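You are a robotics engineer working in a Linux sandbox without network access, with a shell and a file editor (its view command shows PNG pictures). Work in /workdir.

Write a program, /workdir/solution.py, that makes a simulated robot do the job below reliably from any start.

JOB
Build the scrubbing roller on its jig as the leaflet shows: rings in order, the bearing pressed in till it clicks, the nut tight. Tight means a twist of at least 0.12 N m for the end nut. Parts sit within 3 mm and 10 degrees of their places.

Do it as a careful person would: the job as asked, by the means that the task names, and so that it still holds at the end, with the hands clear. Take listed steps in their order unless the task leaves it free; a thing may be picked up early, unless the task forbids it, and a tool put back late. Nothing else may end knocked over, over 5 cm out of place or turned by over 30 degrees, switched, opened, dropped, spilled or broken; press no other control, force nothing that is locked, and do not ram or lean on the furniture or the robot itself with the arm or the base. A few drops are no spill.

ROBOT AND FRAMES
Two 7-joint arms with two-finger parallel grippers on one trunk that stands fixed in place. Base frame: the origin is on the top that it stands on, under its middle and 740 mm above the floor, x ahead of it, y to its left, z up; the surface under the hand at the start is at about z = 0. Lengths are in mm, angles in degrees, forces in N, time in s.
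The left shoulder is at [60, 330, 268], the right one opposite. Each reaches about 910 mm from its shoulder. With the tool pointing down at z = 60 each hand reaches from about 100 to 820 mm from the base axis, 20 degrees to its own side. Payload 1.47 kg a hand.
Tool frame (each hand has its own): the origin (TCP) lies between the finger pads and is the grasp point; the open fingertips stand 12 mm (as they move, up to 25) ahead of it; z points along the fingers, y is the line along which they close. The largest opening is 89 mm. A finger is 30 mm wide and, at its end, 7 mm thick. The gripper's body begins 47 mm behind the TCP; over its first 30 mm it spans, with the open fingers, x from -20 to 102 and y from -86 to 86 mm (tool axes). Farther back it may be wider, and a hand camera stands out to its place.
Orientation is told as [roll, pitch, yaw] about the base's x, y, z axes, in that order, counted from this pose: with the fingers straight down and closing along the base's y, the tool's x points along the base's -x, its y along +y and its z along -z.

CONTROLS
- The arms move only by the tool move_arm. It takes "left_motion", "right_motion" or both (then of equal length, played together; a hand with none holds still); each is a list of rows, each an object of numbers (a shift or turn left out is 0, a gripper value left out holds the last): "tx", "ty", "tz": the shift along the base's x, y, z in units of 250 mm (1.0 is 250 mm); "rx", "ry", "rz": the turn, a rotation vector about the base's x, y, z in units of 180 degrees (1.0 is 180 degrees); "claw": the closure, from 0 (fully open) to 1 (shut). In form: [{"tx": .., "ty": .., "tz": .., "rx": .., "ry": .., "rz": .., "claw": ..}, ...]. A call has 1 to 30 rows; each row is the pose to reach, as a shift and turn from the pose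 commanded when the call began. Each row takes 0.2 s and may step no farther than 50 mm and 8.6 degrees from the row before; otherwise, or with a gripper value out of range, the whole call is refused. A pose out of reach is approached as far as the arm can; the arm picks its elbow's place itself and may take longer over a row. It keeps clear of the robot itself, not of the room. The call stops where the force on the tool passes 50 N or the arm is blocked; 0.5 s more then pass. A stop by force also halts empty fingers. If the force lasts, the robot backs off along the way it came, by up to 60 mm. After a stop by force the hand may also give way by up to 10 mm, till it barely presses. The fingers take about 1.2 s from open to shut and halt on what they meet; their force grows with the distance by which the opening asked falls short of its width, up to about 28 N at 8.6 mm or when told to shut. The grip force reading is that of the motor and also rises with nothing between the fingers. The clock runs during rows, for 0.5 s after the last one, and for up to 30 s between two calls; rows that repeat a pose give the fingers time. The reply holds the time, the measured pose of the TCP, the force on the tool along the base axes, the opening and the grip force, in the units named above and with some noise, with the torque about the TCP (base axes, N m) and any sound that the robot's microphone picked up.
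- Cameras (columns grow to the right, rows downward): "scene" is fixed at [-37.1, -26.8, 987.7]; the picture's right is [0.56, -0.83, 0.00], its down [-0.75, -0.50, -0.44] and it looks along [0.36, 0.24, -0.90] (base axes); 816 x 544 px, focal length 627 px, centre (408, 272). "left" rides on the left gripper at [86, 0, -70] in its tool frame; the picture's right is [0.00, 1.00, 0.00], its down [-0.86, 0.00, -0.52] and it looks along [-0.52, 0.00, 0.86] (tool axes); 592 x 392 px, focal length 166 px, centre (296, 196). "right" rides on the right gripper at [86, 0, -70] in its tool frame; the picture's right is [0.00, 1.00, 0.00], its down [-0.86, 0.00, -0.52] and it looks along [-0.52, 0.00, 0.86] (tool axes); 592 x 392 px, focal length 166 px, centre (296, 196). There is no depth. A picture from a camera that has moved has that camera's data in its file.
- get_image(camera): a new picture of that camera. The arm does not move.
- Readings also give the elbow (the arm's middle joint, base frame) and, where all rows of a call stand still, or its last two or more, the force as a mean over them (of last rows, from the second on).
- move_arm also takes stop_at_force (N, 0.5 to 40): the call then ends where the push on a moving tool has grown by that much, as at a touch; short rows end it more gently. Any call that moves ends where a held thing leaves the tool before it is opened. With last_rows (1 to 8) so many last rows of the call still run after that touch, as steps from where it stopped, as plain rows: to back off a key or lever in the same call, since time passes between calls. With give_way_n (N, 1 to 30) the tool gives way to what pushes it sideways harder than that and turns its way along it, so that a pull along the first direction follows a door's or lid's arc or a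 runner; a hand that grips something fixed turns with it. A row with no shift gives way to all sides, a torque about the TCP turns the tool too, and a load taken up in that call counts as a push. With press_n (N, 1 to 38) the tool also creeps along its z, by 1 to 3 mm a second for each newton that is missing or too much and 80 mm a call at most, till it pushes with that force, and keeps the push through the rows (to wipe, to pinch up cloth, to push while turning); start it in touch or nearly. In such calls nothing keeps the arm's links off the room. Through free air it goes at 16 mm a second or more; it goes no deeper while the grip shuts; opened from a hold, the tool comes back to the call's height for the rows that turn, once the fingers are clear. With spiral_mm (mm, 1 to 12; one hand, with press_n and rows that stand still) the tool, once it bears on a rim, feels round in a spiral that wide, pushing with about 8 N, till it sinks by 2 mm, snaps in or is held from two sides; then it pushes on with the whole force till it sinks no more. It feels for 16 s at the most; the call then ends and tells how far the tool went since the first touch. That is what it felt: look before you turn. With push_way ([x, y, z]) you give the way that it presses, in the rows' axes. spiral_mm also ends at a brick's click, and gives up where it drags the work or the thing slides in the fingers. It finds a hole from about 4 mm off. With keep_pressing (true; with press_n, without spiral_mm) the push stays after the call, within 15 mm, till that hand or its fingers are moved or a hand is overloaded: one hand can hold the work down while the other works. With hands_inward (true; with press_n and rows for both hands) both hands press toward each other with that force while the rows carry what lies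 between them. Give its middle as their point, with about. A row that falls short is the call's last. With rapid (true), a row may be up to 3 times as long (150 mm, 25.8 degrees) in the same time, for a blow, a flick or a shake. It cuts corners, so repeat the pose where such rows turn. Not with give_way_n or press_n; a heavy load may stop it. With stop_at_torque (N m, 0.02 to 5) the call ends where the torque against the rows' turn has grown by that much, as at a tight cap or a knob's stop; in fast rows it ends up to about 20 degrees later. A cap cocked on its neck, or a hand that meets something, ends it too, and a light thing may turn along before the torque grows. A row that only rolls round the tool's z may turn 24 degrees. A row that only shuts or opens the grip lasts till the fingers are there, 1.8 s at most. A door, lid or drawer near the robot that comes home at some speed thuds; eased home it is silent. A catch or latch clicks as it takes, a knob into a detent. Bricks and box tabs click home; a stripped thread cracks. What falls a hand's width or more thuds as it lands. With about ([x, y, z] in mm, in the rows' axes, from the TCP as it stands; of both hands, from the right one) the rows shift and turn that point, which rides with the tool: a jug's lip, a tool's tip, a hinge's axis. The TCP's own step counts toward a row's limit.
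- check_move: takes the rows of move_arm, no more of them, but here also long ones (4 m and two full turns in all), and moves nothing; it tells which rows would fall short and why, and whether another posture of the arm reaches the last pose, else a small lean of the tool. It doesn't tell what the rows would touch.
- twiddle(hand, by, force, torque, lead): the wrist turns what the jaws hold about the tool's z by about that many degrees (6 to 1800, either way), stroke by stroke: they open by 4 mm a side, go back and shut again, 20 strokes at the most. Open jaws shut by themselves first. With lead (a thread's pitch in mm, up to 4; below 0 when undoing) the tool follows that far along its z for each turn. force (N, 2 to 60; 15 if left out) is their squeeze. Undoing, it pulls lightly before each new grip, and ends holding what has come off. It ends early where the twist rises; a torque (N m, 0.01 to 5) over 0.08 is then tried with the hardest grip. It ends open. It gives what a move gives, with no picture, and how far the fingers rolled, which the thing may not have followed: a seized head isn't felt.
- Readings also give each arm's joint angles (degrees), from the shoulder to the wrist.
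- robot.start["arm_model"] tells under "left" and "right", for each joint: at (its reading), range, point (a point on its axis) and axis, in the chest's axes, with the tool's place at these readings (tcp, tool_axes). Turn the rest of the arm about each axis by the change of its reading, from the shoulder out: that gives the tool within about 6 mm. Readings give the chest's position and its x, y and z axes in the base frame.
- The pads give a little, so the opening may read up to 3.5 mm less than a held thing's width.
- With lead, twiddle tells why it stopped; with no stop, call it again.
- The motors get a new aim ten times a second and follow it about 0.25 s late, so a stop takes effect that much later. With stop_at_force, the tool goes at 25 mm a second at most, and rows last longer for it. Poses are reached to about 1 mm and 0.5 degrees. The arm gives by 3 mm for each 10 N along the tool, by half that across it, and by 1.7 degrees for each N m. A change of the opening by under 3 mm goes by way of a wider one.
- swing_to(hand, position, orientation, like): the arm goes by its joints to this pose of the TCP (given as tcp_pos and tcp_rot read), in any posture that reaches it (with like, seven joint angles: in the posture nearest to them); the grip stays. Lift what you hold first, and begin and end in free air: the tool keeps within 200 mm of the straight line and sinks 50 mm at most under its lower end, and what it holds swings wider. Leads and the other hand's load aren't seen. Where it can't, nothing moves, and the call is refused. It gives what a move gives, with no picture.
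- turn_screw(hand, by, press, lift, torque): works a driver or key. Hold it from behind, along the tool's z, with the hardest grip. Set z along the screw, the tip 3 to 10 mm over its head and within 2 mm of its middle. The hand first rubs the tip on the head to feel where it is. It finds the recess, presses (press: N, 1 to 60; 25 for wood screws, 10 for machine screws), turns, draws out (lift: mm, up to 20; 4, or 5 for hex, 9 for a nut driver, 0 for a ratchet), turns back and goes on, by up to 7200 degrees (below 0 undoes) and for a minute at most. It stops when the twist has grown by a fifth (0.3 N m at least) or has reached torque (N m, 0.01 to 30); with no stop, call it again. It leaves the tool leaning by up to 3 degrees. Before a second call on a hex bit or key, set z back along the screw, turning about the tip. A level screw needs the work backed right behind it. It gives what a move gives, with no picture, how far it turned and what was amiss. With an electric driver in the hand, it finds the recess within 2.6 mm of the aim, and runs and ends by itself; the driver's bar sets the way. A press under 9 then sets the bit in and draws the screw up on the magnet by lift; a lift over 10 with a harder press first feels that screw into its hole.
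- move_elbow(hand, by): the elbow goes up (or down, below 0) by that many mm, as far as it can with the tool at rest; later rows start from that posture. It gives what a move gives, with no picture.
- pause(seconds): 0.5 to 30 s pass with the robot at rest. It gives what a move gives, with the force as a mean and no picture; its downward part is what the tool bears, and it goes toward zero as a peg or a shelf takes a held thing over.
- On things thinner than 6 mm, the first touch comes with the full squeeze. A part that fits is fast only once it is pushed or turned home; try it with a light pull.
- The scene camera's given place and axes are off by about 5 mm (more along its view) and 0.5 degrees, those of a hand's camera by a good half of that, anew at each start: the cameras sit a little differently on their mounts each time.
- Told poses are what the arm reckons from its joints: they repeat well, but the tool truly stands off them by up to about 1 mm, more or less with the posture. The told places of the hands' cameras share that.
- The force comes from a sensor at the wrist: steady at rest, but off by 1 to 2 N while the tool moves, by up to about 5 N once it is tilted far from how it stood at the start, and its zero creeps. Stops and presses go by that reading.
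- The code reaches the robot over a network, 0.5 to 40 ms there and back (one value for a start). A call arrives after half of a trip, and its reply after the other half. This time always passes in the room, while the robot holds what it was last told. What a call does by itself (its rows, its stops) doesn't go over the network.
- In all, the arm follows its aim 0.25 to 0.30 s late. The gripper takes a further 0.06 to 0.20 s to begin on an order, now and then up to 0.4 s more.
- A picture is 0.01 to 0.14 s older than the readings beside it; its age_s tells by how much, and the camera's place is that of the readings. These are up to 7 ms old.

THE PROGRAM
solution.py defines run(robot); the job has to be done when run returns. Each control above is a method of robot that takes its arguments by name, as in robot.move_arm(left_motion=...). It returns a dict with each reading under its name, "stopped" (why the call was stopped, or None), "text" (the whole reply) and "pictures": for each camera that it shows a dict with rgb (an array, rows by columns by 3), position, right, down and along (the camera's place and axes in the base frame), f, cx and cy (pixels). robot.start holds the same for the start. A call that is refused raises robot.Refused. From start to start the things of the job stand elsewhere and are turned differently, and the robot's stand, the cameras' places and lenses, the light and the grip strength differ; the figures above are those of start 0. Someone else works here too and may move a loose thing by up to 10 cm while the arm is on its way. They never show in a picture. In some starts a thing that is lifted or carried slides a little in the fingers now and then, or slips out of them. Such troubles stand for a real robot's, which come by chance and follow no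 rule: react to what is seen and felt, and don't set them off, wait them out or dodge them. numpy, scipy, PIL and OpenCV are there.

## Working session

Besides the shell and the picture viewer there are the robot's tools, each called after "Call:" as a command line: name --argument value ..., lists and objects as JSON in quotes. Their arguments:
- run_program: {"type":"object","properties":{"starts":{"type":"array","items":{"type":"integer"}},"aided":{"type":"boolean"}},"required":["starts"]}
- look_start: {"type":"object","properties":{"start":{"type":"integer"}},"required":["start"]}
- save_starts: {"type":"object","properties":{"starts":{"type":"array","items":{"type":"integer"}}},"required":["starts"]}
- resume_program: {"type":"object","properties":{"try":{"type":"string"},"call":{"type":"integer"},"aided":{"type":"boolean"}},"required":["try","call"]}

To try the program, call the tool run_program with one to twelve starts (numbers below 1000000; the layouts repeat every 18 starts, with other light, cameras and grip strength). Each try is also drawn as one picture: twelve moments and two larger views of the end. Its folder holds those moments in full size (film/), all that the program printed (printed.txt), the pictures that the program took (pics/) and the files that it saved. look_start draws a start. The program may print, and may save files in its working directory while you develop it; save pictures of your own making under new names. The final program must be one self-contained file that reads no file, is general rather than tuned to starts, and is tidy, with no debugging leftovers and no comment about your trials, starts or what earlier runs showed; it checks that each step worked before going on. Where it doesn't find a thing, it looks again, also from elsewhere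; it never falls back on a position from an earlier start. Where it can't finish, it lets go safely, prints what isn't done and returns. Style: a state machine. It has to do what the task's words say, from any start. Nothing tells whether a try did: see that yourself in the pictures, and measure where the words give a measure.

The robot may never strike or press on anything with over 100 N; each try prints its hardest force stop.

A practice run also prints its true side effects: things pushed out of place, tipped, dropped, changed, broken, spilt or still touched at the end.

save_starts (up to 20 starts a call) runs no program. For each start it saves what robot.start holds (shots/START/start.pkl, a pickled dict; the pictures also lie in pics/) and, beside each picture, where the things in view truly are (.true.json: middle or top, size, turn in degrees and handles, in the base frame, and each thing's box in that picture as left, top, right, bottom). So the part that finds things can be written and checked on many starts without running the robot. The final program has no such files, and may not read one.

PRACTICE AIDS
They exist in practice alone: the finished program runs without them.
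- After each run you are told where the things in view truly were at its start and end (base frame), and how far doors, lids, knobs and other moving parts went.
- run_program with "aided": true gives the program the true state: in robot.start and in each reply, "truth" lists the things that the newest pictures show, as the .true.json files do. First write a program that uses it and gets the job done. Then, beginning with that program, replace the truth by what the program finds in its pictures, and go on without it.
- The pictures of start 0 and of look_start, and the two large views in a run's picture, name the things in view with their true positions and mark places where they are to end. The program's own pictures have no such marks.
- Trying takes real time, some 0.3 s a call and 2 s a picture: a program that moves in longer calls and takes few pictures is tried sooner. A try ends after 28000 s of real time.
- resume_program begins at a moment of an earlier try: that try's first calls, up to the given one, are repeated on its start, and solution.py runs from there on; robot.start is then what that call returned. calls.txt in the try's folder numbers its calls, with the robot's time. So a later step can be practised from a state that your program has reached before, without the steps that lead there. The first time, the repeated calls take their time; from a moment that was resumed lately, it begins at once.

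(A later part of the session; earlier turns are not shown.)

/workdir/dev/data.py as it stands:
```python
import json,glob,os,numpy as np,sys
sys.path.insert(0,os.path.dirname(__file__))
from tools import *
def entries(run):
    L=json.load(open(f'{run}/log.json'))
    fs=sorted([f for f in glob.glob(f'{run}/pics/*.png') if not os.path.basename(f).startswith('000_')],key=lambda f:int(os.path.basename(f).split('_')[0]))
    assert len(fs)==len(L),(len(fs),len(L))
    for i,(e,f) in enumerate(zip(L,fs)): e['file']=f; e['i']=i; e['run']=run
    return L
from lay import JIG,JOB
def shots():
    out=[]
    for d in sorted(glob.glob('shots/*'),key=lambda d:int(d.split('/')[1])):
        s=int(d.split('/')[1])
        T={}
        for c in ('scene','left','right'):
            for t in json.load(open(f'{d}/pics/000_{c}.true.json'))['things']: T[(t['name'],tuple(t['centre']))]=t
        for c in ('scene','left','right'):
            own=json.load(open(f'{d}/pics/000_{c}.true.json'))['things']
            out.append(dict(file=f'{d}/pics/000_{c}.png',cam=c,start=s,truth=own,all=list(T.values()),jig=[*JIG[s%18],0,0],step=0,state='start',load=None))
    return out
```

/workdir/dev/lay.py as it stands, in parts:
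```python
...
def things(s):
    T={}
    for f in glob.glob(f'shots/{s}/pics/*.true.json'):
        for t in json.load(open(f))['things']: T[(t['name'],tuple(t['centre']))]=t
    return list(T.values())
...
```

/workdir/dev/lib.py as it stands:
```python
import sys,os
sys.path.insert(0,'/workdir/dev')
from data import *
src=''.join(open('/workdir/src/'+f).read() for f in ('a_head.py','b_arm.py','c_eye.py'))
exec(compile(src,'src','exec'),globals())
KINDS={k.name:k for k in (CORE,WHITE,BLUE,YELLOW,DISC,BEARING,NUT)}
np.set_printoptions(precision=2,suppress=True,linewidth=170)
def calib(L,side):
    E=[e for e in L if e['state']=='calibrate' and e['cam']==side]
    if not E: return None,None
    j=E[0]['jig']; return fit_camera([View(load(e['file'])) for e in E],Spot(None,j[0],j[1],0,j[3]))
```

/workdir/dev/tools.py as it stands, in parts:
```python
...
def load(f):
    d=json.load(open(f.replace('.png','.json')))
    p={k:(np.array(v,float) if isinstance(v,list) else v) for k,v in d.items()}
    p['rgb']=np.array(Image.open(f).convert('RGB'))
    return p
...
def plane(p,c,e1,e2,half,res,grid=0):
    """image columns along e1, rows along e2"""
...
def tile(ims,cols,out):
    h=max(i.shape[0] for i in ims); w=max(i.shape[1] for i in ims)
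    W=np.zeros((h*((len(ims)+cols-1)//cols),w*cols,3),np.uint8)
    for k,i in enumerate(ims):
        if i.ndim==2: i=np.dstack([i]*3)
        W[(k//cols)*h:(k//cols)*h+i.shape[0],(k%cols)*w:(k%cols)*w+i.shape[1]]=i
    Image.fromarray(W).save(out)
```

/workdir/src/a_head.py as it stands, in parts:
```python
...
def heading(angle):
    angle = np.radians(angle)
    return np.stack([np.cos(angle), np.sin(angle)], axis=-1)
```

View /workdir/start0/pics/000_scene.png

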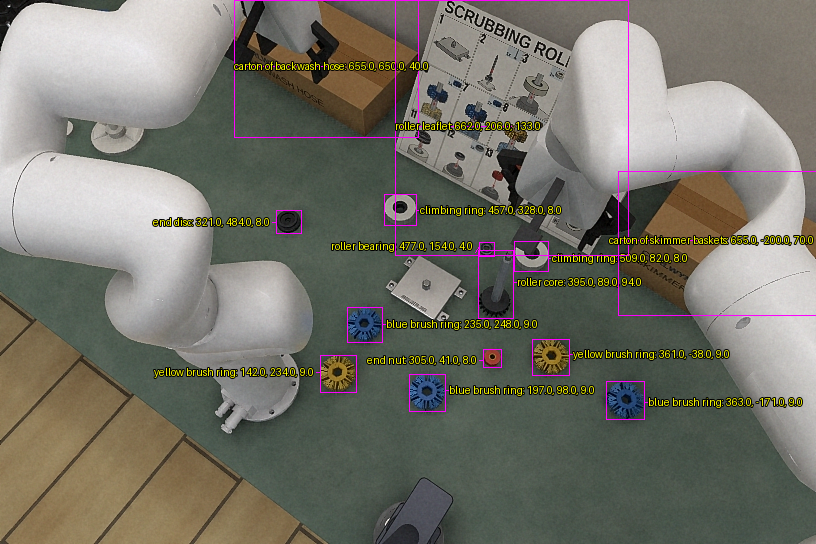

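```bash
cd /workdir; cat > dev/x.py <<'E'
import sys; sys.path.insert(0,'dev')
from lib import *
from lay import things
import collections
ims=[]
for s in range(18):
    T=things(s); print(s,dict(collections.Counter(t['name'] for t in T if t['name'] in KINDS)).values(), [ (t['centre'],t['size'],t['yaw'],t.get('tilt')) for t in T if t['name']=='roller leaflet'], sorted({t['name'] for t in T if t['name'] not in KINDS and t['name']!='roller leaflet'}))
E
python dev/x.py | cut -c1-330; grep -n "Setback\|check\b" runs/016_start0/printed.txt | grep -v "check:" | head -40; tail -42 runs/016_start0/printed.txt | cut -c1-330
```

```text
0 dict_values([1, 2, 4, 2, 1, 1, 1]) [([662.0, 206.0, 133.0], [420.0, 193.0, 265.0], -89.0, 0)] ['carton of backwash hose', 'carton of skimmer baskets']
1 dict_values([1, 2, 4, 2, 1, 1, 1]) [([664.0, 200.0, 133.0], [420.0, 193.0, 265.0], -90.0, 0)] ['carton of skimmer baskets']
2 dict_values([1, 2, 4, 2, 1, 1, 1]) [([665.0, 84.0, 133.0], [420.0, 193.0, 265.0], -90.0, 0)] ['carton of backwash hose', 'valve lid', 'valve rotor']
3 dict_values([1, 2, 4, 2, 1, 1, 1]) [([614.0, 50.0, 133.0], [420.0, 193.0, 265.0], -90.0, 0)] ['carton of backwash hose', 'carton of skimmer baskets']
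4 dict_values([1, 2, 4, 2, 1, 1, 1]) [([644.0, 63.0, 133.0], [420.0, 193.0, 265.0], -92.0, 0)] ['carton of skimmer baskets']
5 dict_values([1, 2, 4, 2, 1, 1, 1]) [([614.0, 50.0, 133.0], [420.0, 193.0, 265.0], -90.0, 0)] ['carton of backwash hose', 'carton of skimmer baskets']
6 dict_values([1, 2, 4, 2, 1, 1, 1]) [([664.0, 200.0, 133.0], [420.0, 193.0, 265.0], -90.0, 0)] ['carton of backwash hose', 'carton of skimmer baskets']
7 dict_values([1, 2, 4, 2, 1, 1, 1]) [([620.0, 220.0, 133.0], [420.0, 193.0, 265.0], -90.0, 0)] ['carton of skimmer baskets']
8 dict_values([1, 2, 4, 2, 1, 1, 1]) [([664.0, 50.0, 133.0], [420.0, 193.0, 265.0], -90.0, 0)] []
9 dict_values([1, 2, 4, 2, 1, 1, 1]) [([649.0, -190.0, 133.0], [420.0, 193.0, 265.0], -89.0, 0)] ['carton of backwash hose']
10 dict_values([1, 2, 4, 2, 1, 1, 1]) [([664.0, 200.0, 133.0], [420.0, 193.0, 265.0], -90.0, 0)] ['carton of backwash hose', 'carton of skimmer baskets']
11 dict_values([1, 2, 4, 2, 1, 1, 1]) [([634.0, -320.0, 133.0], [420.0, 193.0, 265.0], -88.0, 0)] ['carton of backwash hose']
12 dict_values([1, 2, 4, 2, 1, 1, 1]) [([664.0, 200.0, 133.0], [420.0, 193.0, 265.0], -90.0, 0)] ['carton of backwash hose', 'carton of skimmer baskets']
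13 dict_values([1, 2, 4, 2, 1, 1, 1]) [([665.0, -196.0, 133.0], [420.0, 193.0, 265.0], -91.0, 0)] ['carton of skimmer baskets']
14 dict_values([1, 2, 4, 2, 1, 1, 1]) [([605.0, 28.0, 133.0], [420.0, 193.0, 265.0], -91.0, 0)] ['carton of backwash hose', 'carton of skimmer baskets']
15 dict_values([1, 2, 4, 2, 1, 1, 1]) [([664.0, 100.0, 133.0], [420.0, 193.0, 265.0], -90.0, 0)] ['carton of backwash hose', 'carton of skimmer baskets']
16 dict_values([1, 2, 4, 2, 1, 1, 1]) [([666.0, 105.0, 133.0], [420.0, 193.0, 265.0], -90.0, 0)] ['carton of skimmer baskets']
17 dict_values([1, 2, 4, 2, 1, 1, 1]) [([652.0, 172.0, 133.0], [420.0, 193.0, 265.0], -94.0, 0)] ['carton of skimmer baskets']
70:Setback: the jaws did not close well on the roller core.
98:Setback: the jaws did not close well on the roller core.
126:Setback: the jaws did not close well on the roller core.
154:Setback: the jaws did not close well on the roller core.
182:Setback: the jaws did not close well on the roller core.
207:[0] check   (real 146s)
232:[1] check   (real 165s)
258:[2] check   (real 187s)
581:Setback: the jaws did not close well on the yellow brush ring.
591:Setback: the yellow brush ring is no longer where it was.
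614:[3] check   (real 562s)
638:[4] check   (real 581s)
680:[5] check   (real 622s)
704:[6] check   (real 641s)
728:[7] check   (real 662s)
752:[8] check   (real 681s)
778:[9] check   (real 705s)
809:[10] check   (real 729s)
837:[11] check   (real 969s)
    1304 l [350.3, 200.6, 215.8] [0.1, 0.1, 140.2] F [0.3, -1.0, 0.7] gap 48.4  
[10] press_bearing   
    1305 l [350.2, 200.6, 229.8] [0.1, 0.1, 140.2] F [0.0, -0.9, 0.4] gap 48.4  
    1305 l [349.3, 200.1, 229.8] [0.1, 0.0, 140.2] F [0.2, -1.0, 0.5] gap 48.4  
    1307 l [349.2, 200.1, 229.8] [-0.4, 0.2, 140.2] F [0.2, -1.2, 0.7] gap 14.4  
    1309 l [350.4, 200.1, 218.7] [-0.4, 0.2, 140.2] F [0.5, -1.4, 0.5] gap 14.4 {'stop_at_force': 4.0} ['heard: snap', 'stopped in row 8 (left hand): the force on the tool changed by as much as was asked; the commanded pose now li']
    1310 l [349.8, 200.5, 248.8] [0.1, 0.1, 140.2] F [0.0, -1.2, 0.3] gap 14.4  
    1311 l [349.8, 200.4, 248.7] [0.1, 0.1, 140.2] F [0.0, -1.0, 0.4] gap 48.4  
[10] check   (real 729s)
    pic#121 left 
    1312 l [349.8, 200.1, 258.2] [0.1, 0.1, 140.2] F [-0.1, -1.0, 0.3] gap 48.4  
[11] find end nut  
[11] approach  [305.0, 41.0, 0.0, 30.0] 
    1313 l [349.9, 200.1, 258.3] [0.1, 0.1, 140.2] F [0.0, -1.1, 0.2] gap 48.4  
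    1314 l [304.8, 40.6, 257.7] [-0.2, -0.3, 130.4] F [0.4, -1.1, 0.1] gap 48.4  
    pic#122 left 
[11] close_in   
    1322 l [304.6, 41.5, 65.7] [-0.1, -0.3, 130.4] F [0.1, -1.1, 0.4] gap 48.4 {'stop_at_force': 5} 
    pic#123 left 
    1325 l [304.8, 41.0, 26.1] [-0.1, -0.3, 130.4] F [0.2, -1.0, 0.5] gap 48.4 {'stop_at_force': 5} 
    pic#124 left 
[11] take  [305.0, 41.0, 0.0, 30.0] 
    1326 l [304.6, 41.3, 26.1] [-0.1, 0.1, 130.4] F [0.3, -0.9, 1.0] gap 27.2  
[11] carry   
    1328 l [305.0, 41.6, 258.2] [-0.1, 0.1, 130.4] F [0.3, -0.9, 0.2] gap 27.2  
    1333 l [350.2, 199.9, 258.1] [0.0, 0.0, -64.2] F [0.8, -0.8, 0.4] gap 27.2  
[11] line_up   
    pic#125 left [([0.2, -0.1, 18.1], 0, 20)]
[11] start_nut   
    1334 l [350.4, 200.0, 234.5] [0.2, -0.1, -64.2] F [0.5, -0.9, 0.5] gap 27.2  
    1336 l [350.3, 199.5, 227.6] [0.2, -0.1, -64.2] F [-0.2, -1.1, 1.3] gap 27.2 {'stop_at_force': 4.0} ['stopped in row 6 (left hand): the force on the tool changed by as much as was asked; the commanded pose now li']
    1341 l [350.6, 200.4, 226.8] [0.1, -0.1, 103.7] F [-0.1, -0.1, 3.1] gap 27.2 {'press_n': 3, 'stop_at_torque': 0.1} 
[11] tighten   
    1404 l [350.0, 200.2, 225.5] [0.0, -0.5, 103.8] F [0.3, -0.9, 0.6] gap 41.2 {'by': 900, 'force': 15, 'lead': 1.25, 'torque': 0.2} ['fingers rolled: 900.0', 'strokes: 7']
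    1468 l [350.0, 199.9, 223.1] [0.9, -0.3, 103.3] F [0.7, -0.9, 0.5] gap 40.8 {'by': 900, 'force': 15, 'lead': 1.25, 'torque': 0.2} ['fingers rolled: 900.0', 'strokes: 7']
    1481 l [349.6, 199.7, 223.0] [0.9, -0.2, 81.2] F [0.1, -0.8, 0.0] gap 40.8 {'by': 900, 'force': 15, 'lead': 1.25, 'torque': 0.2} ['fingers rolled: 10.0', 'strokes: 2', 'stopped: the twist at the wrist rose to the torque asked for']
[11] check   (real 969s)
    pic#126 left 
    1482 l [349.6, 199.8, 257.9] [0.2, -0.2, 81.2] F [0.7, -1.2, 0.4] gap 40.8  
[12] finish   (real 971s)
    1487 l [172.5, 639.6, 329.8] [0.0, -0.1, -109.9] F [0.6, -1.3, 0.4] gap 40.8  
The roller is built: rings in order, bearing clicked in, nut tight.
```

```bash
cd /workdir; cat > dev/x.py <<'E'
import sys; sys.path.insert(0,'dev')
from lib import *
from lay import things
ims=[]
for s in range(18):
    T=things(s); t=[t for t in T if t['name']=='roller leaflet'][0]
    a=t['yaw']; e1=np.append(heading(a),0); back_=np.append(heading(a+90),0)
    e2=-(back_*193+np.array([0,0,265.])); e2/=np.linalg.norm(e2)
    p=load(f'shots/{s}/pics/000_scene.png')
    im=plane(p,t['centre'],e1,e2,(210,160),1.3); cv2.putText(im,str(s),(2,14),0,0.5,(255,0,255)); ims.append(im)
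tile(ims,5,'v/m.png')
E
python dev/x.py
```

```text
(no output)
```

View /workdir/v/m.png

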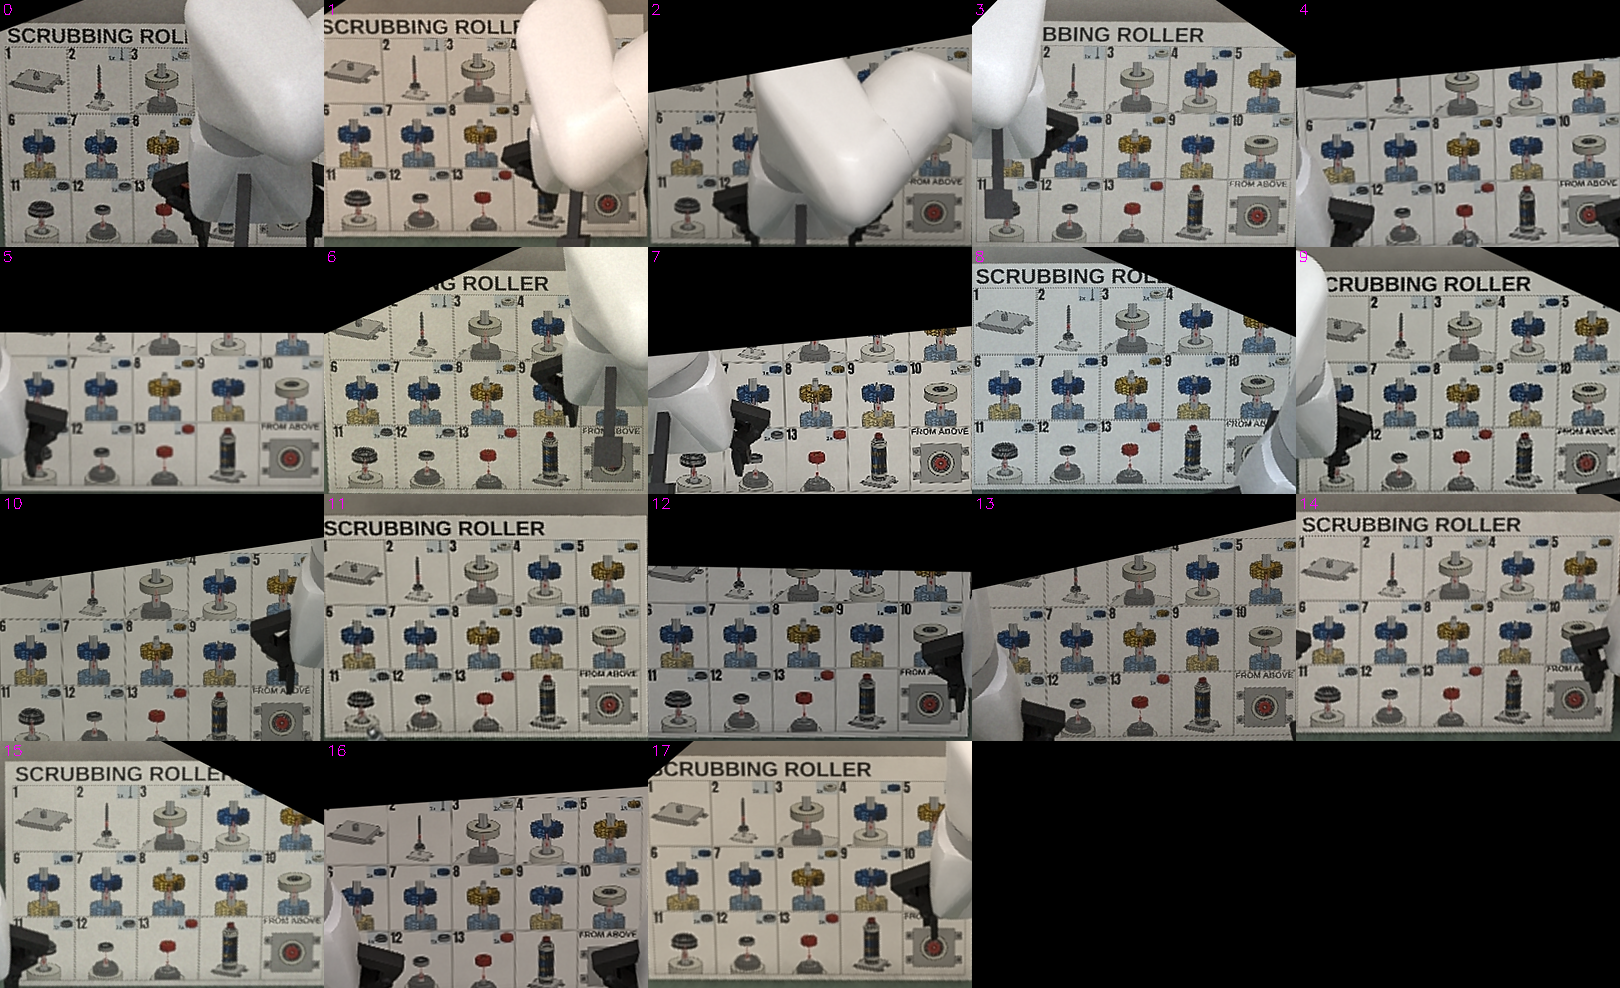

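```bash
cd /workdir; grep -n -i "left the tool\|slipped\|thud" runs/*/printed.txt | grep -v "016_start" | cut -c1-260 | head -20; echo; tail -30 runs/015_start7/printed.txt | cut -c1-260; echo; sed -n 186,260p runs/016_start0/printed.txt | cut -c1-230;  sed -n 753,800p runs/016_start0/printed.txt | cut -c1-230
```

```text
runs/004_start0/printed.txt:139:heard: thud
runs/008_start7/printed.txt:37:  87.4 r  -> [349.9, 199.2, 158.7] [0.0, -0.2, -90.3] F [0.0, 0.0, 0.0] T [0.01, 0.0, 0.0] gap 80.0 0.1 ['heard: thud', 'stops so far: 1, the hardest at 53 N']
runs/008_start7/printed.txt:52:  107.2 r  -> [350.3, 199.1, 158.7] [0.1, 0.0, -90.2] F [0.3, -0.2, 0.1] T [0.03, 0.03, 0.02] gap 80.0 0.0 ['heard: thud', 'stops so far: 1, the hardest at 53 N']
runs/008_start7/printed.txt:108:  203.0 l [350.0, 200.0, 260.0, -210.0, 0.0] -> [365.9, 374.5, 261.4] [-0.2, -0.2, -127.1] F [-0.2, 0.1, -0.2] T [-0.02, -0.04, 0.0] gap 45.6 0.1 ['heard: thud', 'stops so far: 1, the hardest at 53 N', 'stopped in row 5 (left ha
runs/012_start7/printed.txt:16:  432.1 r [459.0, 201.0, 260.0, -174.0, 0.0] -> [448.0, 197.7, 230.6] [2.3, 1.6, -174.2] F [-0.6, 0.9, -1.1] T [-0.12, -0.04, 0.02] gap 15.1 0.1 ['heard: thud']
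runs/012_start7/printed.txt:31:  471.2 r  -> [350.1, 199.9, 202.2] [0.0, 0.4, -100.5] F [0.0, 0.4, -0.2] T [-0.04, 0.01, 0.02] gap 0.0 19.1 ['heard: thud', 'fingers rolled: 190.0', 'strokes: 2', 'stopped: the grip shut on nothing']
runs/012_start7/printed.txt:53:heard: thud
runs/015_start7/printed.txt:60:released [349.4, 200.2, 169.9] -90.0 F [0.3, 0.0, 0.1] gap 76.0 ['heard: thud'] [([350.0, 200.0, 43.0], -26.0, 0)]

end nut shut 30 [457.9, 202.8, 25.4] -164.0 F [1.0, -0.4, 2.4] gap 27.5 [] [([458.0, 203.0, 8.0], -74.0, 0)]
ring (2, 0, 0) [351.2, 200.6, 169.1] -90.3 F [0.0, 0.1, -0.4] gap 56.1 [] [([351.0, 201.0, 156.0], -30.0, 0), ([351.0, 200.0, 108.0], 151.0, 1)]
ring (0, 3, 0) [349.9, 203.3, 169.8] -90.3 F [0.4, 0.0, -0.1] gap 56.1 [] [([350.0, 203.0, 156.0], -30.0, 0), ([350.0, 202.0, 109.0], 151.0, 1)]
ring (0, 4, 0) [349.8, 203.8, 169.5] -90.3 F [0.3, 0.0, -0.2] gap 56.1 [] [([350.0, 204.0, 156.0], -30.0, 0), ([350.0, 203.0, 109.0], 151.0, 2)]
ring (0, 5.5, 0) [349.7, 205.7, 169.6] -90.3 F [0.2, -0.1, -0.1] gap 56.1 [] [([350.0, 206.0, 156.0], -30.0, 0), ([350.0, 204.0, 109.0], 151.0, 3)]
ring (0, 0, 6) [350.0, 200.5, 169.6] -84.2 F [0.4, 0.2, -0.4] gap 56.1 [] [([350.0, 201.0, 156.0], -24.0, 0), ([350.0, 200.0, 108.0], 151.0, 0)]
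ring (0, 0, 10) [349.9, 200.3, 201.0] -80.1 F [0.4, 0.1, 0.4] gap 56.1 [] [([350.0, 201.0, 187.0], -20.0, 0), ([350.0, 200.0, 108.0], 152.0, 0)]
ring (0, 0, 15) [350.4, 200.8, 201.3] -75.2 F [0.4, 0.0, 0.5] gap 56.1 [] [([350.0, 201.0, 188.0], -15.0, 1), ([350.0, 201.0, 108.0], 152.0, 1)]
ring (0, 0, 20) [349.8, 199.5, 201.7] -69.8 F [0.5, 0.0, 0.4] gap 56.1 [] [([350.0, 200.0, 188.0], -10.0, 1), ([350.0, 200.0, 108.0], 152.0, 0)]
ring (0, 0, 30) [350.1, 199.6, 201.7] -60.0 F [0.6, 0.1, 0.5] gap 56.1 [] [([350.0, 200.0, 188.0], 0.0, 1), ([350.0, 200.0, 108.0], 152.0, 0)]
ring (0, 0, 0) [349.5, 200.2, 169.8] -90.0 F [0.4, -0.1, -0.3] gap 56.1 [] [([350.0, 200.0, 153.0], -30.0, 0), ([350.0, 200.0, 108.0], 152.0, 0)]
released [349.4, 200.2, 169.9] -90.0 F [0.3, 0.0, 0.1] gap 76.0 ['heard: thud'] [([350.0, 200.0, 43.0], -26.0, 0)]
end disc (0, 0) [349.8, 200.4, 214.0] -90.1 F [0.2, 0.1, -0.2] gap 44.7 [] [([350.0, 200.0, 198.0], -30.0, 0), ([350.0, 200.0, 108.0], 152.0, 0)]
end disc (1.5, 0) [350.9, 200.3, 213.9] -90.1 F [0.5, 0.1, -0.3] gap 44.7 [] [([351.0, 200.0, 198.0], -30.0, 0), ([350.0, 200.0, 108.0], 152.0, 0)]
end disc (0, 1.5) [349.3, 201.7, 213.3] -90.1 F [0.2, 0.5, -0.3] gap 44.7 [] [([349.0, 201.0, 198.0], -30.0, 0), ([350.0, 200.0, 108.0], 152.0, 0)]
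end disc (0, -2.5) [349.3, 197.3, 213.2] -90.1 F [0.4, 0.3, -0.3] gap 44.7 [] [([349.0, 197.0, 198.0], -30.0, 0), ([350.0, 200.0, 108.0], 152.0, 0)]
end disc (2.5, 0) [351.9, 200.3, 213.6] -90.1 F [0.3, 0.2, -0.2] gap 44.7 [] [([352.0, 200.0, 198.0], -30.0, 0), ([350.0, 200.0, 108.0], 152.0, 0)]
end disc (0, 3.5) [349.9, 204.2, 218.0] -90.1 F [0.2, -0.1, 0.4] gap 44.7 [] [([350.0, 204.0, 202.0], -30.0, 1), ([350.0, 200.0, 108.0], 152.0, 0)]
roller bearing (0, 0) [350.1, 200.1, 216.0] 149.7 F [-0.1, 0.2, -0.2] gap 26.0 [] [([351.0, 200.0, 194.0], -150.0, 0), ([350.0, 200.0, 108.0], 152.0, 0)]
roller bearing (1.5, 0) [351.7, 199.8, 226.3] 149.7 F [0.0, 0.3, -0.4] gap 26.0 [] [([352.0, 199.0, 205.0], -150.0, 5), ([350.0, 200.0, 108.0], 152.0, 0)]
roller bearing (0, 1.5) [349.9, 201.4, 215.5] 150.2 F [-0.1, -0.2, -0.1] gap 26.0 [] [([350.0, 201.0, 194.0], -149.0, 5), ([350.0, 201.0, 108.0], 152.0, 0)]
roller bearing (0, -2.5) [350.2, 197.5, 226.1] 150.2 F [0.2, 0.3, 0.3] gap 26.0 [] [([351.0, 197.0, 205.0], -149.0, 5), ([350.0, 200.0, 108.0], 152.0, 0)]
roller bearing (2.5, 0) [352.8, 200.1, 226.4] 149.7 F [-0.3, 0.1, 1.0] gap 26.0 [] [([353.0, 200.0, 205.0], -150.0, 5), ([350.0, 200.0, 108.0], 152.0, 0)]
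roller bearing (0, 3.5) [349.6, 203.6, 227.8] 150.2 F [-0.2, 0.4, -0.3] gap 26.0 [] [([350.0, 203.0, 206.0], -149.0, 3), ([350.0, 200.0, 108.0], 152.0, 0)]
end nut (0, 0) [350.1, 200.0, 226.4] -89.8 F [0.3, 0.4, 0.4] gap 27.3 [] [([350.0, 200.0, 209.0], 11.0, 0), ([350.0, 200.0, 108.0], 152.0, 0)]
end nut (1.5, 0) [351.2, 200.6, 226.6] -89.8 F [-0.4, 0.2, 0.2] gap 27.3 [] [([351.0, 201.0, 209.0], 12.0, 0), ([351.0, 200.0, 108.0], 152.0, 0)]
end nut (0, 1.5) [350.5, 201.7, 226.2] -89.8 F [0.4, 0.4, 0.2] gap 26.9 [] [([351.0, 202.0, 209.0], 13.0, 1), ([350.0, 201.0, 108.0], 153.0, 1)]
end nut (0, -2.5) [349.8, 197.5, 226.2] -90.3 F [0.5, 0.6, 0.4] gap 26.9 [] [([350.0, 198.0, 209.0], 14.0, 1), ([350.0, 199.0, 108.0], 154.0, 1)]
end nut (2.5, 0) [352.3, 199.3, 226.1] -89.8 F [-0.9, 0.2, 0.4] gap 26.5 [] [([352.0, 200.0, 209.0], 16.0, 1), ([351.0, 200.0, 108.0], 154.0, 1)]
end nut (0, 3.5) [349.8, 203.6, 226.3] -90.2 F [0.3, 0.0, -1.6] gap 26.5 [] [([350.0, 204.0, 209.0], 16.0, 1), ([350.0, 202.0, 108.0], 154.0, 1)]

[0] approach  [395.0, 90.0, 0.0, 166.0] 
    251 r [395.2, 89.8, 258.2] [-0.1, 0.0, -158.7] F [0.0, -0.1, -0.2] gap 44.0  
    253 r [395.1, 90.0, 258.4] [-0.1, 0.0, -128.4] F [0.0, -0.6, 0.1] gap 44.0  
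    pic#28 right 
[0] close_in   
    255 r [395.1, 90.1, 224.8] [-0.1, 0.0, -128.6] F [-0.2, -0.1, 0.2] gap 44.0 {'stop_at_force': 5} 
    pic#29 right 
    258 r [394.5, 90.5, 154.6] [-0.1, 0.0, -128.6] F [-0.1, 0.0, 0.1] gap 44.0 {'stop_at_force': 5} 
    pic#30 right 
[0] take  [395.0, 90.0, 0.0, 166.0] 
    259 r [394.5, 90.5, 154.5] [-0.1, 0.0, -128.6] F [0.1, -0.1, 0.1] gap 14.4  
[0] carry   
    260 r [394.9, 90.1, 199.7] [-0.1, 0.0, -128.6] F [-0.2, -0.3, -0.9] gap 14.4  
    262 r [350.1, 200.0, 200.0] [0.1, 0.1, -90.3] F [0.0, -0.1, -0.8] gap 14.4  
[0] line_up   
    pic#31 right [([-0.1, -0.2, 61.0], 0, -3)]
[0] fit_core   
    263 r [350.0, 200.0, 189.6] [0.1, 0.2, -89.8] F [0.0, -0.3, -0.7] gap 14.4  
    265 r [349.8, 199.9, 168.6] [0.0, 0.2, -89.8] F [0.1, -0.2, 0.4] gap 14.4 {'stop_at_force': 4.0} ['stopped in row 10 (right hand): the force on the tool changed by as much as was asked; the commanded pose now ']
    266 r [349.8, 199.9, 168.6] [0.0, 0.2, -89.8] F [-0.2, -0.1, 0.0] gap 44.4  
    268 r [350.5, 199.9, 258.1] [0.1, 0.2, -89.8] F [-0.2, -0.5, -0.1] gap 44.4  
[0] check   (real 146s)
    pic#32 right 
[1] find climbing ring  
[1] approach  [457.0, 328.0, 0.0, -172.0] 
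    273 r [377.8, -570.3, 311.5] [-0.2, -0.1, 150.0] F [0.2, 0.0, 0.1] gap 44.4  
    275 r [172.6, -640.1, 329.4] [0.1, -0.2, 109.8] F [0.1, 0.1, 0.3] gap 44.4  
    276 l [173.3, 640.1, 329.7] [-0.1, 0.2, -110.0] F [0.7, -0.3, 0.9] gap 80.0  
    279 l [457.5, 327.3, 258.2] [-0.4, 0.2, 179.6] F [0.7, -0.2, 1.1] gap 80.0  
    pic#33 left 
[1] close_in   
    288 l [456.9, 328.1, 62.7] [-0.3, 0.2, 179.8] F [0.5, -0.1, 0.1] gap 80.0 {'stop_at_force': 5} 
    pic#34 left 
    290 l [456.9, 328.0, 23.0] [-0.3, 0.3, 179.8] F [0.8, -0.3, 0.7] gap 80.0 {'stop_at_force': 5} 
    pic#35 left 
[1] take  [457.0, 328.0, 0.0, -172.0] 
    292 l [457.1, 328.0, 22.8] [-0.1, -0.1, 179.8] F [0.8, -0.8, 1.1] gap 58.0  
[1] carry   
    294 l [456.3, 328.2, 257.4] [-0.1, -0.2, 179.8] F [0.3, -0.6, -0.1] gap 58.0  
    296 l [349.8, 200.4, 258.0] [-0.3, 0.0, 141.6] F [0.9, -0.4, 0.0] gap 58.0  
[1] line_up   
    pic#36 left [([0.4, 0.3, 15.0], 0, 8)]
[1] fit_ring   
    297 l [350.0, 200.3, 231.1] [0.0, 0.1, 141.7] F [0.6, -0.4, 0.2] gap 58.0  
    302 l [350.2, 200.2, 159.1] [0.0, 0.1, 141.7] F [0.7, -0.8, 0.5] gap 58.0 {'stop_at_force': 4.0} 
    303 l [350.2, 200.3, 159.0] [0.0, 0.1, 141.7] F [0.9, -0.7, 0.5] gap 79.6  ['heard: thud']
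[1] check   (real 165s)
    pic#37 left 
    304 l [349.5, 200.4, 258.1] [0.0, 0.2, 141.7] F [0.6, -0.5, 0.2] gap 79.6  
[2] find blue brush ring  
[2] approach  [235.0, 248.0, 0.0, -62.0] 
    308 l [172.7, 640.4, 329.8] [0.0, -0.1, -109.9] F [0.9, -0.7, 0.4] gap 79.6  
    310 r [173.5, -640.2, 329.5] [0.2, -0.2, 110.0] F [0.5, -0.2, 0.0] gap 78.4  
    315 r [516.4, -85.5, 280.5] [0.3, -0.1, 177.1] F [0.2, 0.0, 0.2] gap 78.4  
    318 r [236.5, 248.1, 258.5] [0.1, -0.1, -152.2] F [0.2, -0.4, 0.2] gap 78.4  
    pic#38 right 
[2] close_in   
    328 r [235.0, 248.7, 63.1] [0.1, -0.1, -151.7] F [0.2, -0.3, 0.1] gap 78.4 {'stop_at_force': 5} 
    pic#39 right 
    330 r [234.8, 248.0, 23.3] [0.1, -0.1, -151.7] F [-0.1, -0.4, 0.2] gap 78.4 {'stop_at_force': 5} 
    pic#40 right 
[2] take  [235.0, 248.0, 0.0, -62.0] 
    332 r [235.0, 247.9, 23.5] [0.1, -0.1, -151.7] F [0.0, -0.2, 0.5] gap 56.8  
[2] carry   
    334 r [235.3, 247.8, 258.4] [0.1, -0.1, -151.7] F [0.1, 0.3, -0.6] gap 56.8  
    336 r [350.1, 200.4, 258.3] [0.0, 0.2, -120.2] F [0.2, -0.1, -0.3] gap 56.8  
[2] line_up   
    pic#41 right [([-0.4, 0.1, 14.3], 0, 29)]
[2] fit_ring   
    337 r [350.1, 200.4, 232.2] [-0.1, 0.3, -119.1] F [-0.2, 0.1, 0.1] gap 56.8  
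    342 r [350.0, 200.3, 158.6] [0.0, 0.2, -119.2] F [-0.1, -0.2, 0.1] gap 56.8 {'stop_at_force': 4.0} 
    344 r [350.2, 200.5, 159.5] [0.0, 0.2, -119.2] F [-0.1, -0.4, 0.3] gap 78.8  
[2] check   (real 187s)
    pic#42 right 
    345 r [350.4, 200.1, 257.8] [-0.1, 0.0, -119.2] F [0.4, -0.2, 0.1] gap 78.8  
    pic#111 right 
    1247 r [350.3, 200.4, 258.7] [0.1, 0.1, -125.4] F [-0.4, 0.0, 0.7] gap 79.6  
[9] find end disc  
[9] approach  [321.0, 484.0, 0.0, 115.0] 
    1252 r [377.7, -570.9, 312.1] [0.1, 0.1, 141.3] F [0.0, 0.2, 1.0] gap 79.6  
    1254 r [173.3, -639.7, 330.2] [0.0, 0.2, 109.9] F [0.2, 0.2, 0.7] gap 79.6  
    1256 l [172.8, 639.6, 329.9] [0.1, -0.2, -110.2] F [0.4, -1.2, 0.9] gap 66.4  
    1257 l [321.8, 483.3, 258.1] [-0.2, -0.2, -149.6] F [0.2, -1.0, 0.4] gap 66.4  
    pic#112 left 
[9] close_in   
    1266 l [321.1, 484.3, 64.7] [-0.1, -0.3, -149.4] F [-0.3, -1.2, 0.8] gap 66.4 {'stop_at_force': 5} 
    pic#113 left 
    1268 l [320.9, 484.7, 24.3] [-0.1, -0.3, -149.4] F [0.1, -1.1, 0.7] gap 66.4 {'stop_at_force': 5} 
    pic#114 left 
[9] take  [321.0, 484.0, 0.0, 115.0] 
    1270 l [321.2, 484.3, 24.5] [-0.1, 0.1, -149.5] F [-0.2, -1.2, 0.6] gap 44.8  
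[9] carry   
    1272 l [320.9, 483.9, 258.7] [-0.1, 0.1, -149.5] F [0.1, -1.3, 0.2] gap 44.8  
    1274 l [350.0, 199.2, 258.0] [-0.1, -0.2, -174.7] F [0.6, -1.4, 0.5] gap 44.8  
[9] line_up   
    pic#115 left [([0.0, 0.2, 17.0], 0, 25)]
[9] fit_disc   
    1275 l [349.7, 200.0, 228.8] [0.0, -0.2, -174.6] F [0.3, -0.7, 0.5] gap 44.8  
    1278 l [350.7, 200.2, 199.0] [0.0, -0.2, -174.6] F [-0.3, -0.8, 1.1] gap 44.8 {'stop_at_force': 4.0} ['stopped in row 11 (left hand): the force on the tool changed by as much as was asked; the commanded pose now l']
    1280 l [350.7, 200.2, 198.9] [0.0, -0.2, -174.6] F [0.1, -1.0, 0.6] gap 65.6  
[9] check   (real 705s)
    pic#116 left 
    1280 l [350.3, 200.3, 258.2] [0.2, 0.1, -174.6] F [0.5, -1.0, 0.9] gap 65.6  
[10] find roller bearing  
[10] approach  [477.0, 154.0, 0.0, -13.0] 
    1282 l [350.3, 200.1, 258.0] [0.1, 0.0, -174.6] F [0.4, -0.9, 0.6] gap 47.6  
    1283 l [477.1, 154.1, 258.0] [-0.2, -0.2, 157.0] F [0.4, -1.9, 1.0] gap 47.6  
    pic#117 left 
[10] close_in   
    1292 l [476.9, 154.3, 65.4] [0.1, 0.2, 157.1] F [0.3, -1.6, 0.6] gap 47.6 {'stop_at_force': 5} 
    pic#118 left 
    1294 l [476.4, 154.2, 26.1] [0.1, 0.2, 157.1] F [0.2, -1.1, 0.9] gap 47.6 {'stop_at_force': 5} 
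    pic#119 left 
[10] take  [477.0, 154.0, 0.0, -13.0] 
    1295 l [476.4, 154.1, 26.1] [0.1, 0.2, 157.3] F [0.3, -1.3, 0.8] gap 25.6  
[10] carry   
    1298 l [476.5, 154.2, 258.4] [0.0, 0.2, 157.3] F [0.2, -1.3, -0.1] gap 25.6  
    1300 l [349.8, 200.0, 258.0] [0.1, 0.1, 140.1] F [0.4, -1.7, 0.5] gap 25.6  
[10] line_up   
    pic#120 left [([0.8, 0.6, 22.0], 0, 11)]
[10] fit_bearing   
    1300 l [349.0, 201.1, 233.3] [0.1, 0.0, 140.1] F [0.0, -1.0, 0.0] gap 25.6  
    1302 l [350.3, 200.6, 215.8] [0.1, 0.1, 140.2] F [-0.2, -1.2, 1.4] gap 25.6 {'stop_at_force': 4.0} ['stopped in row 8 (left hand): the force on the tool changed by as much as was asked; the commanded pose now li']
```

```bash
cd /workdir; sed -n 95,135p runs/008_start7/printed.txt | cut -c1-420; ls runs/008_start7 runs/008_start7/film; grep -n "thud" runs/016_start3/printed.txt | head -5;  grep -n "left the tool\|slipped\|no longer" runs/016_start*/printed.txt | cut -c1-200| head
```

```text
  179.3 r [350.0, 200.0, 230.0, -90.0, 0.0] -> [349.8, 199.1, 229.7] [0.0, -0.3, -90.5] F [0.0, 0.4, -0.4] T [-0.05, 0.0, 0.01] gap 56.1 23.9 ['stops so far: 1, the hardest at 53 N']
  182.8 r [350.0, 200.0, 159.0, -90.0, 0.0] -> [349.7, 199.9, 158.5] [0.0, -0.2, -90.5] F [0.6, 0.5, -0.2] T [-0.01, 0.07, 0.01] gap 56.1 23.8 ['stops so far: 1, the hardest at 53 N']
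  184.2 r  -> [349.8, 199.9, 158.5] [0.1, -0.2, -90.2] F [0.2, 0.1, -0.1] T [-0.01, 0.03, 0.01] gap 80.0 0.0 ['stops so far: 1, the hardest at 53 N']
  185.3 r [350.0, 200.0, 260.0, -90.0, 0.0] -> [350.5, 199.0, 260.0] [0.1, -0.2, -90.3] F [0.0, 0.2, -0.4] T [-0.04, 0.0, 0.0] gap 80.0 0.0 ['stops so far: 1, the hardest at 53 N']
   TRUTH yellow brush ring [350.0, 200.0, 61.0] 149.0 0 [52.0, 70.0]
   TRUTH yellow brush ring [350.0, 200.0, 115.0] 91.0 0 [106.0, 124.0]
  194.0 r [172.9, -640.1, 330.0, -250.0, 0.0] -> [173.8, -640.4, 329.7] [0.0, -0.3, 109.8] F [0.1, 0.1, -0.1] T [-0.02, 0.02, 0.01] gap 80.0 0.1 ['stops so far: 1, the hardest at 53 N']
blue brush ring Pose(x=349.0, y=430.0, z=23, yaw=-100.00000000000003, lean=0.0) every row is in reach
  196.0 l [349.0, 430.0, 260.0, -100.0, 0.0] -> [350.0, 429.7, 260.7] [-0.3, 0.2, -99.9] F [0.0, 0.2, 0.1] T [-0.04, -0.01, 0.0] gap 77.7 0.1 ['stops so far: 1, the hardest at 53 N']
  197.6 l [349.0, 430.0, 60.0, -100.0, 0.0] -> [348.7, 430.9, 60.2] [-0.3, -0.1, -99.8] F [0.0, 0.3, -0.6] T [-0.04, -0.01, 0.0] gap 77.7 0.1 ['stops so far: 1, the hardest at 53 N']
  198.4 l [349.0, 430.0, 23.0, -100.0, 0.0] -> [349.5, 430.8, 23.5] [-0.3, 0.0, -99.9] F [-0.4, 0.5, -0.1] T [-0.09, -0.09, -0.01] gap 77.7 0.1 ['stops so far: 1, the hardest at 53 N']
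  199.7 l  -> [348.4, 430.5, 23.5] [-0.3, 0.0, -99.9] F [0.0, 0.2, 0.5] T [-0.05, 0.02, 0.01] gap 56.1 22.8 ['stops so far: 1, the hardest at 53 N']
  201.5 l [349.0, 430.0, 260.0, -100.0, 0.0] -> [348.4, 430.5, 260.4] [-0.2, 0.0, -99.9] F [0.1, 0.3, 0.0] T [-0.05, 0.0, 0.01] gap 56.1 23.0 ['stops so far: 1, the hardest at 53 N']
  203.0 l [350.0, 200.0, 260.0, -210.0, 0.0] -> [365.9, 374.5, 261.4] [-0.2, -0.2, -127.1] F [-0.2, 0.1, -0.2] T [-0.02, -0.04, 0.0] gap 45.6 0.1 ['heard: thud', 'stops so far: 1, the hardest at 53 N', 'stopped in row 5 (left hand): the held thing left the tool; the commanded pose is now the measured one']
  205.8 l [350.0, 200.0, 230.0, -210.0, 0.0] -> [349.2, 200.1, 229.2] [-0.2, -0.2, 149.8] F [-0.3, -0.1, -0.3] T [0.0, -0.05, -0.01] gap 45.6 0.1 ['stops so far: 1, the hardest at 53 N']
  209.2 l [350.0, 200.0, 164.0, -210.0, 0.0] -> [349.6, 200.5, 163.0] [0.0, -0.1, 149.8] F [0.1, 0.4, -0.1] T [-0.06, 0.0, 0.0] gap 45.6 0.1 ['stops so far: 1, the hardest at 53 N']
  210.5 l  -> [349.9, 200.4, 163.9] [0.0, -0.1, 149.8] F [0.0, 0.4, 0.1] T [-0.05, -0.01, 0.0] gap 80.4 0.1 ['stops so far: 1, the hardest at 53 N']
  211.7 l [350.0, 200.0, 260.0, -210.0, 0.0] -> [349.0, 200.7, 259.9] [0.0, 0.0, 149.8] F [0.1, 0.3, -0.5] T [-0.03, 0.01, 0.0] gap 80.4 0.0 ['stops so far: 1, the hardest at 53 N']
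   TRUTH blue brush ring [350.0, 200.0, 43.0] -90.0 0 [34.0, 52.0]
   TRUTH blue brush ring [350.0, 200.0, 79.0] -91.0 0 [70.0, 88.0]
   TRUTH blue brush ring [350.0, 200.0, 97.0] -29.0 0 [88.0, 106.0]
   TRUTH blue brush ring [350.0, 430.0, 9.0] -160.0 0 [0.0, 18.0]
  215.0 l [172.9, 640.1, 330.0, -110.0, 0.0] -> [172.1, 641.2, 329.6] [-0.1, -0.1, -110.0] F [-0.5, 0.3, -0.1] T [-0.05, -0.06, -0.01] gap 80.4 0.1 ['stops so far: 1, the hardest at 53 N']
climbing ring Pose(x=355.0, y=-135.0, z=23, yaw=-259.0, lean=0.0) every row is in reach
  218.8 r [355.0, -135.0, 260.0, -259.0, 0.0] -> [354.9, -135.4, 259.2] [0.3, -0.3, 100.7] F [0.2, -0.4, -0.2] T [0.04, 0.04, -0.01] gap 77.3 0.1 ['stops so far: 1, the hardest at 53 N']
  220.4 r [355.0, -135.0, 60.0, -259.0, 0.0] -> [355.5, -135.8, 59.5] [0.4, -0.2, 100.6] F [0.2, 0.8, 0.2] T [-0.11, 0.01, 0.02] gap 77.3 0.1 ['stops so far: 1, the hardest at 53 N']
  221.3 r [355.0, -135.0, 23.0, -259.0, 0.0] -> [355.9, -135.3, 22.7] [0.2, -0.3, 100.6] F [0.4, 0.0, 0.1] T [0.02, 0.06, 0.0] gap 77.3 0.1 ['stops so far: 1, the hardest at 53 N']
  222.7 r  -> [355.9, -135.2, 22.8] [0.2, -0.3, 100.6] F [0.3, 0.1, 0.1] T [0.0, 0.02, 0.01] gap 57.1 23.9 ['stops so far: 1, the hardest at 53 N']
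  224.4 r [355.0, -135.0, 260.0, -259.0, 0.0] -> [355.5, -135.7, 258.9] [0.2, -0.2, 100.6] F [0.3, 0.1, -0.5] T [0.0, 0.05, 0.02] gap 57.1 23.3 ['stops so far: 1, the hardest at 53 N']
  229.9 r [350.0, 200.0, 260.0, -90.0, 0.0] -> [350.3, 199.8, 259.5] [0.0, -0.5, -90.1] F [0.1, 0.0, 0.1] T [0.01, 0.02, 0.01] gap 57.1 23.4 ['stops so far: 1, the hardest at 53 N']
  230.7 r [350.0, 200.0, 230.0, -90.0, 0.0] -> [351.6, 199.5, 230.4] [-0.1, -0.3, -90.2] F [0.3, 0.1, 0.3] T [0.01, 0.03, 0.01] gap 57.1 23.9 ['stops so far: 1, the hardest at 53 N']
  233.4 r [350.0, 200.0, 182.0, -90.0, 0.0] -> [350.9, 199.3, 181.4] [-0.1, -0.4, -90.2] F [0.0, 0.5, -0.4] T [-0.03, 0.03, 0.0] gap 57.1 24.2 ['stops so far: 1, the hardest at 53 N']
  234.6 r  -> [350.9, 199.3, 181.4] [-0.1, -0.4, -90.2] F [0.3, 0.2, -0.2] T [-0.03, 0.04, 0.01] gap 80.0 0.0 ['stops so far: 1, the hardest at 53 N']
  235.5 r [350.0, 200.0, 260.0, -90.0, 0.0] -> [350.3, 199.5, 259.2] [0.0, -0.4, -90.2] F [0.4, 0.6, -0.6] T [-0.09, 0.06, 0.01] gap 80.0 0.1 ['stops so far: 1, the hardest at 53 N']
   TRUTH climbing ring [213.0, 504.0, 8.0] 149.0 0 [0.0, 16.0]
   TRUTH climbing ring [350.0, 200.0, 132.0] 90.0 0 [124.0, 140.0]
end disc Pose(x=448.0, y=71.0, z=24, yaw=np.float64(-19.00000000000003), lean=0.0) every row is in reach
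  238.1 r [448.0, 71.0, 260.0, -19.0, 0.0] -> [449.0, 70.3, 259.3] [0.1, -0.2, -19.3] F [0.2, 0.5, -0.1] T [-0.07, 0.02, 0.01] gap 63.2 0.1 ['stops so far: 1, the hardest at 53 N']
  240.4 r [448.0, 71.0, 60.0, -19.0, 0.0] -> [447.9, 70.2, 60.2] [0.1, -0.2, -19.3] F [0.4, 0.3, -0.2] T [-0.03, 0.06, 0.01] gap 63.2 0.0 ['stops so far: 1, the hardest at 53 N']
  241.3 r [448.0, 71.0, 24.0, -19.0, 0.0] -> [448.1, 70.6, 24.3] [0.1, -0.1, -19.3] F [0.5, 0.2, -0.4] T [-0.03, 0.06, 0.01] gap 63.2 0.0 ['stops so far: 1, the hardest at 53 N']
  242.7 r  -> [447.8, 70.9, 24.3] [0.1, -0.1, -19.3] F [0.1, 0.4, 0.1] T [-0.06, 0.03, 0.01] gap 44.3 23.9 ['stops so far: 1, the hardest at 53 N']
runs/008_start7:
calls.txt
film
film.png
pics
printed.txt
solution.py

runs/008_start7/film:
00_0s.png
01_16s.png
02_37s.png
03_50s.png
04_66s.png
05_86s.png
06_106s.png
07_132s.png
08_161s.png
09_183s.png
10_219s.png
11_247s.png
98:    174 r [298.9, 49.4, 158.7] [0.2, 0.0, -126.1] F [0.0, 0.0, 0.0] gap 80.1  ['heard: thud']
runs/016_start0/printed.txt:591:Setback: the yellow brush ring is no longer where it was.
```

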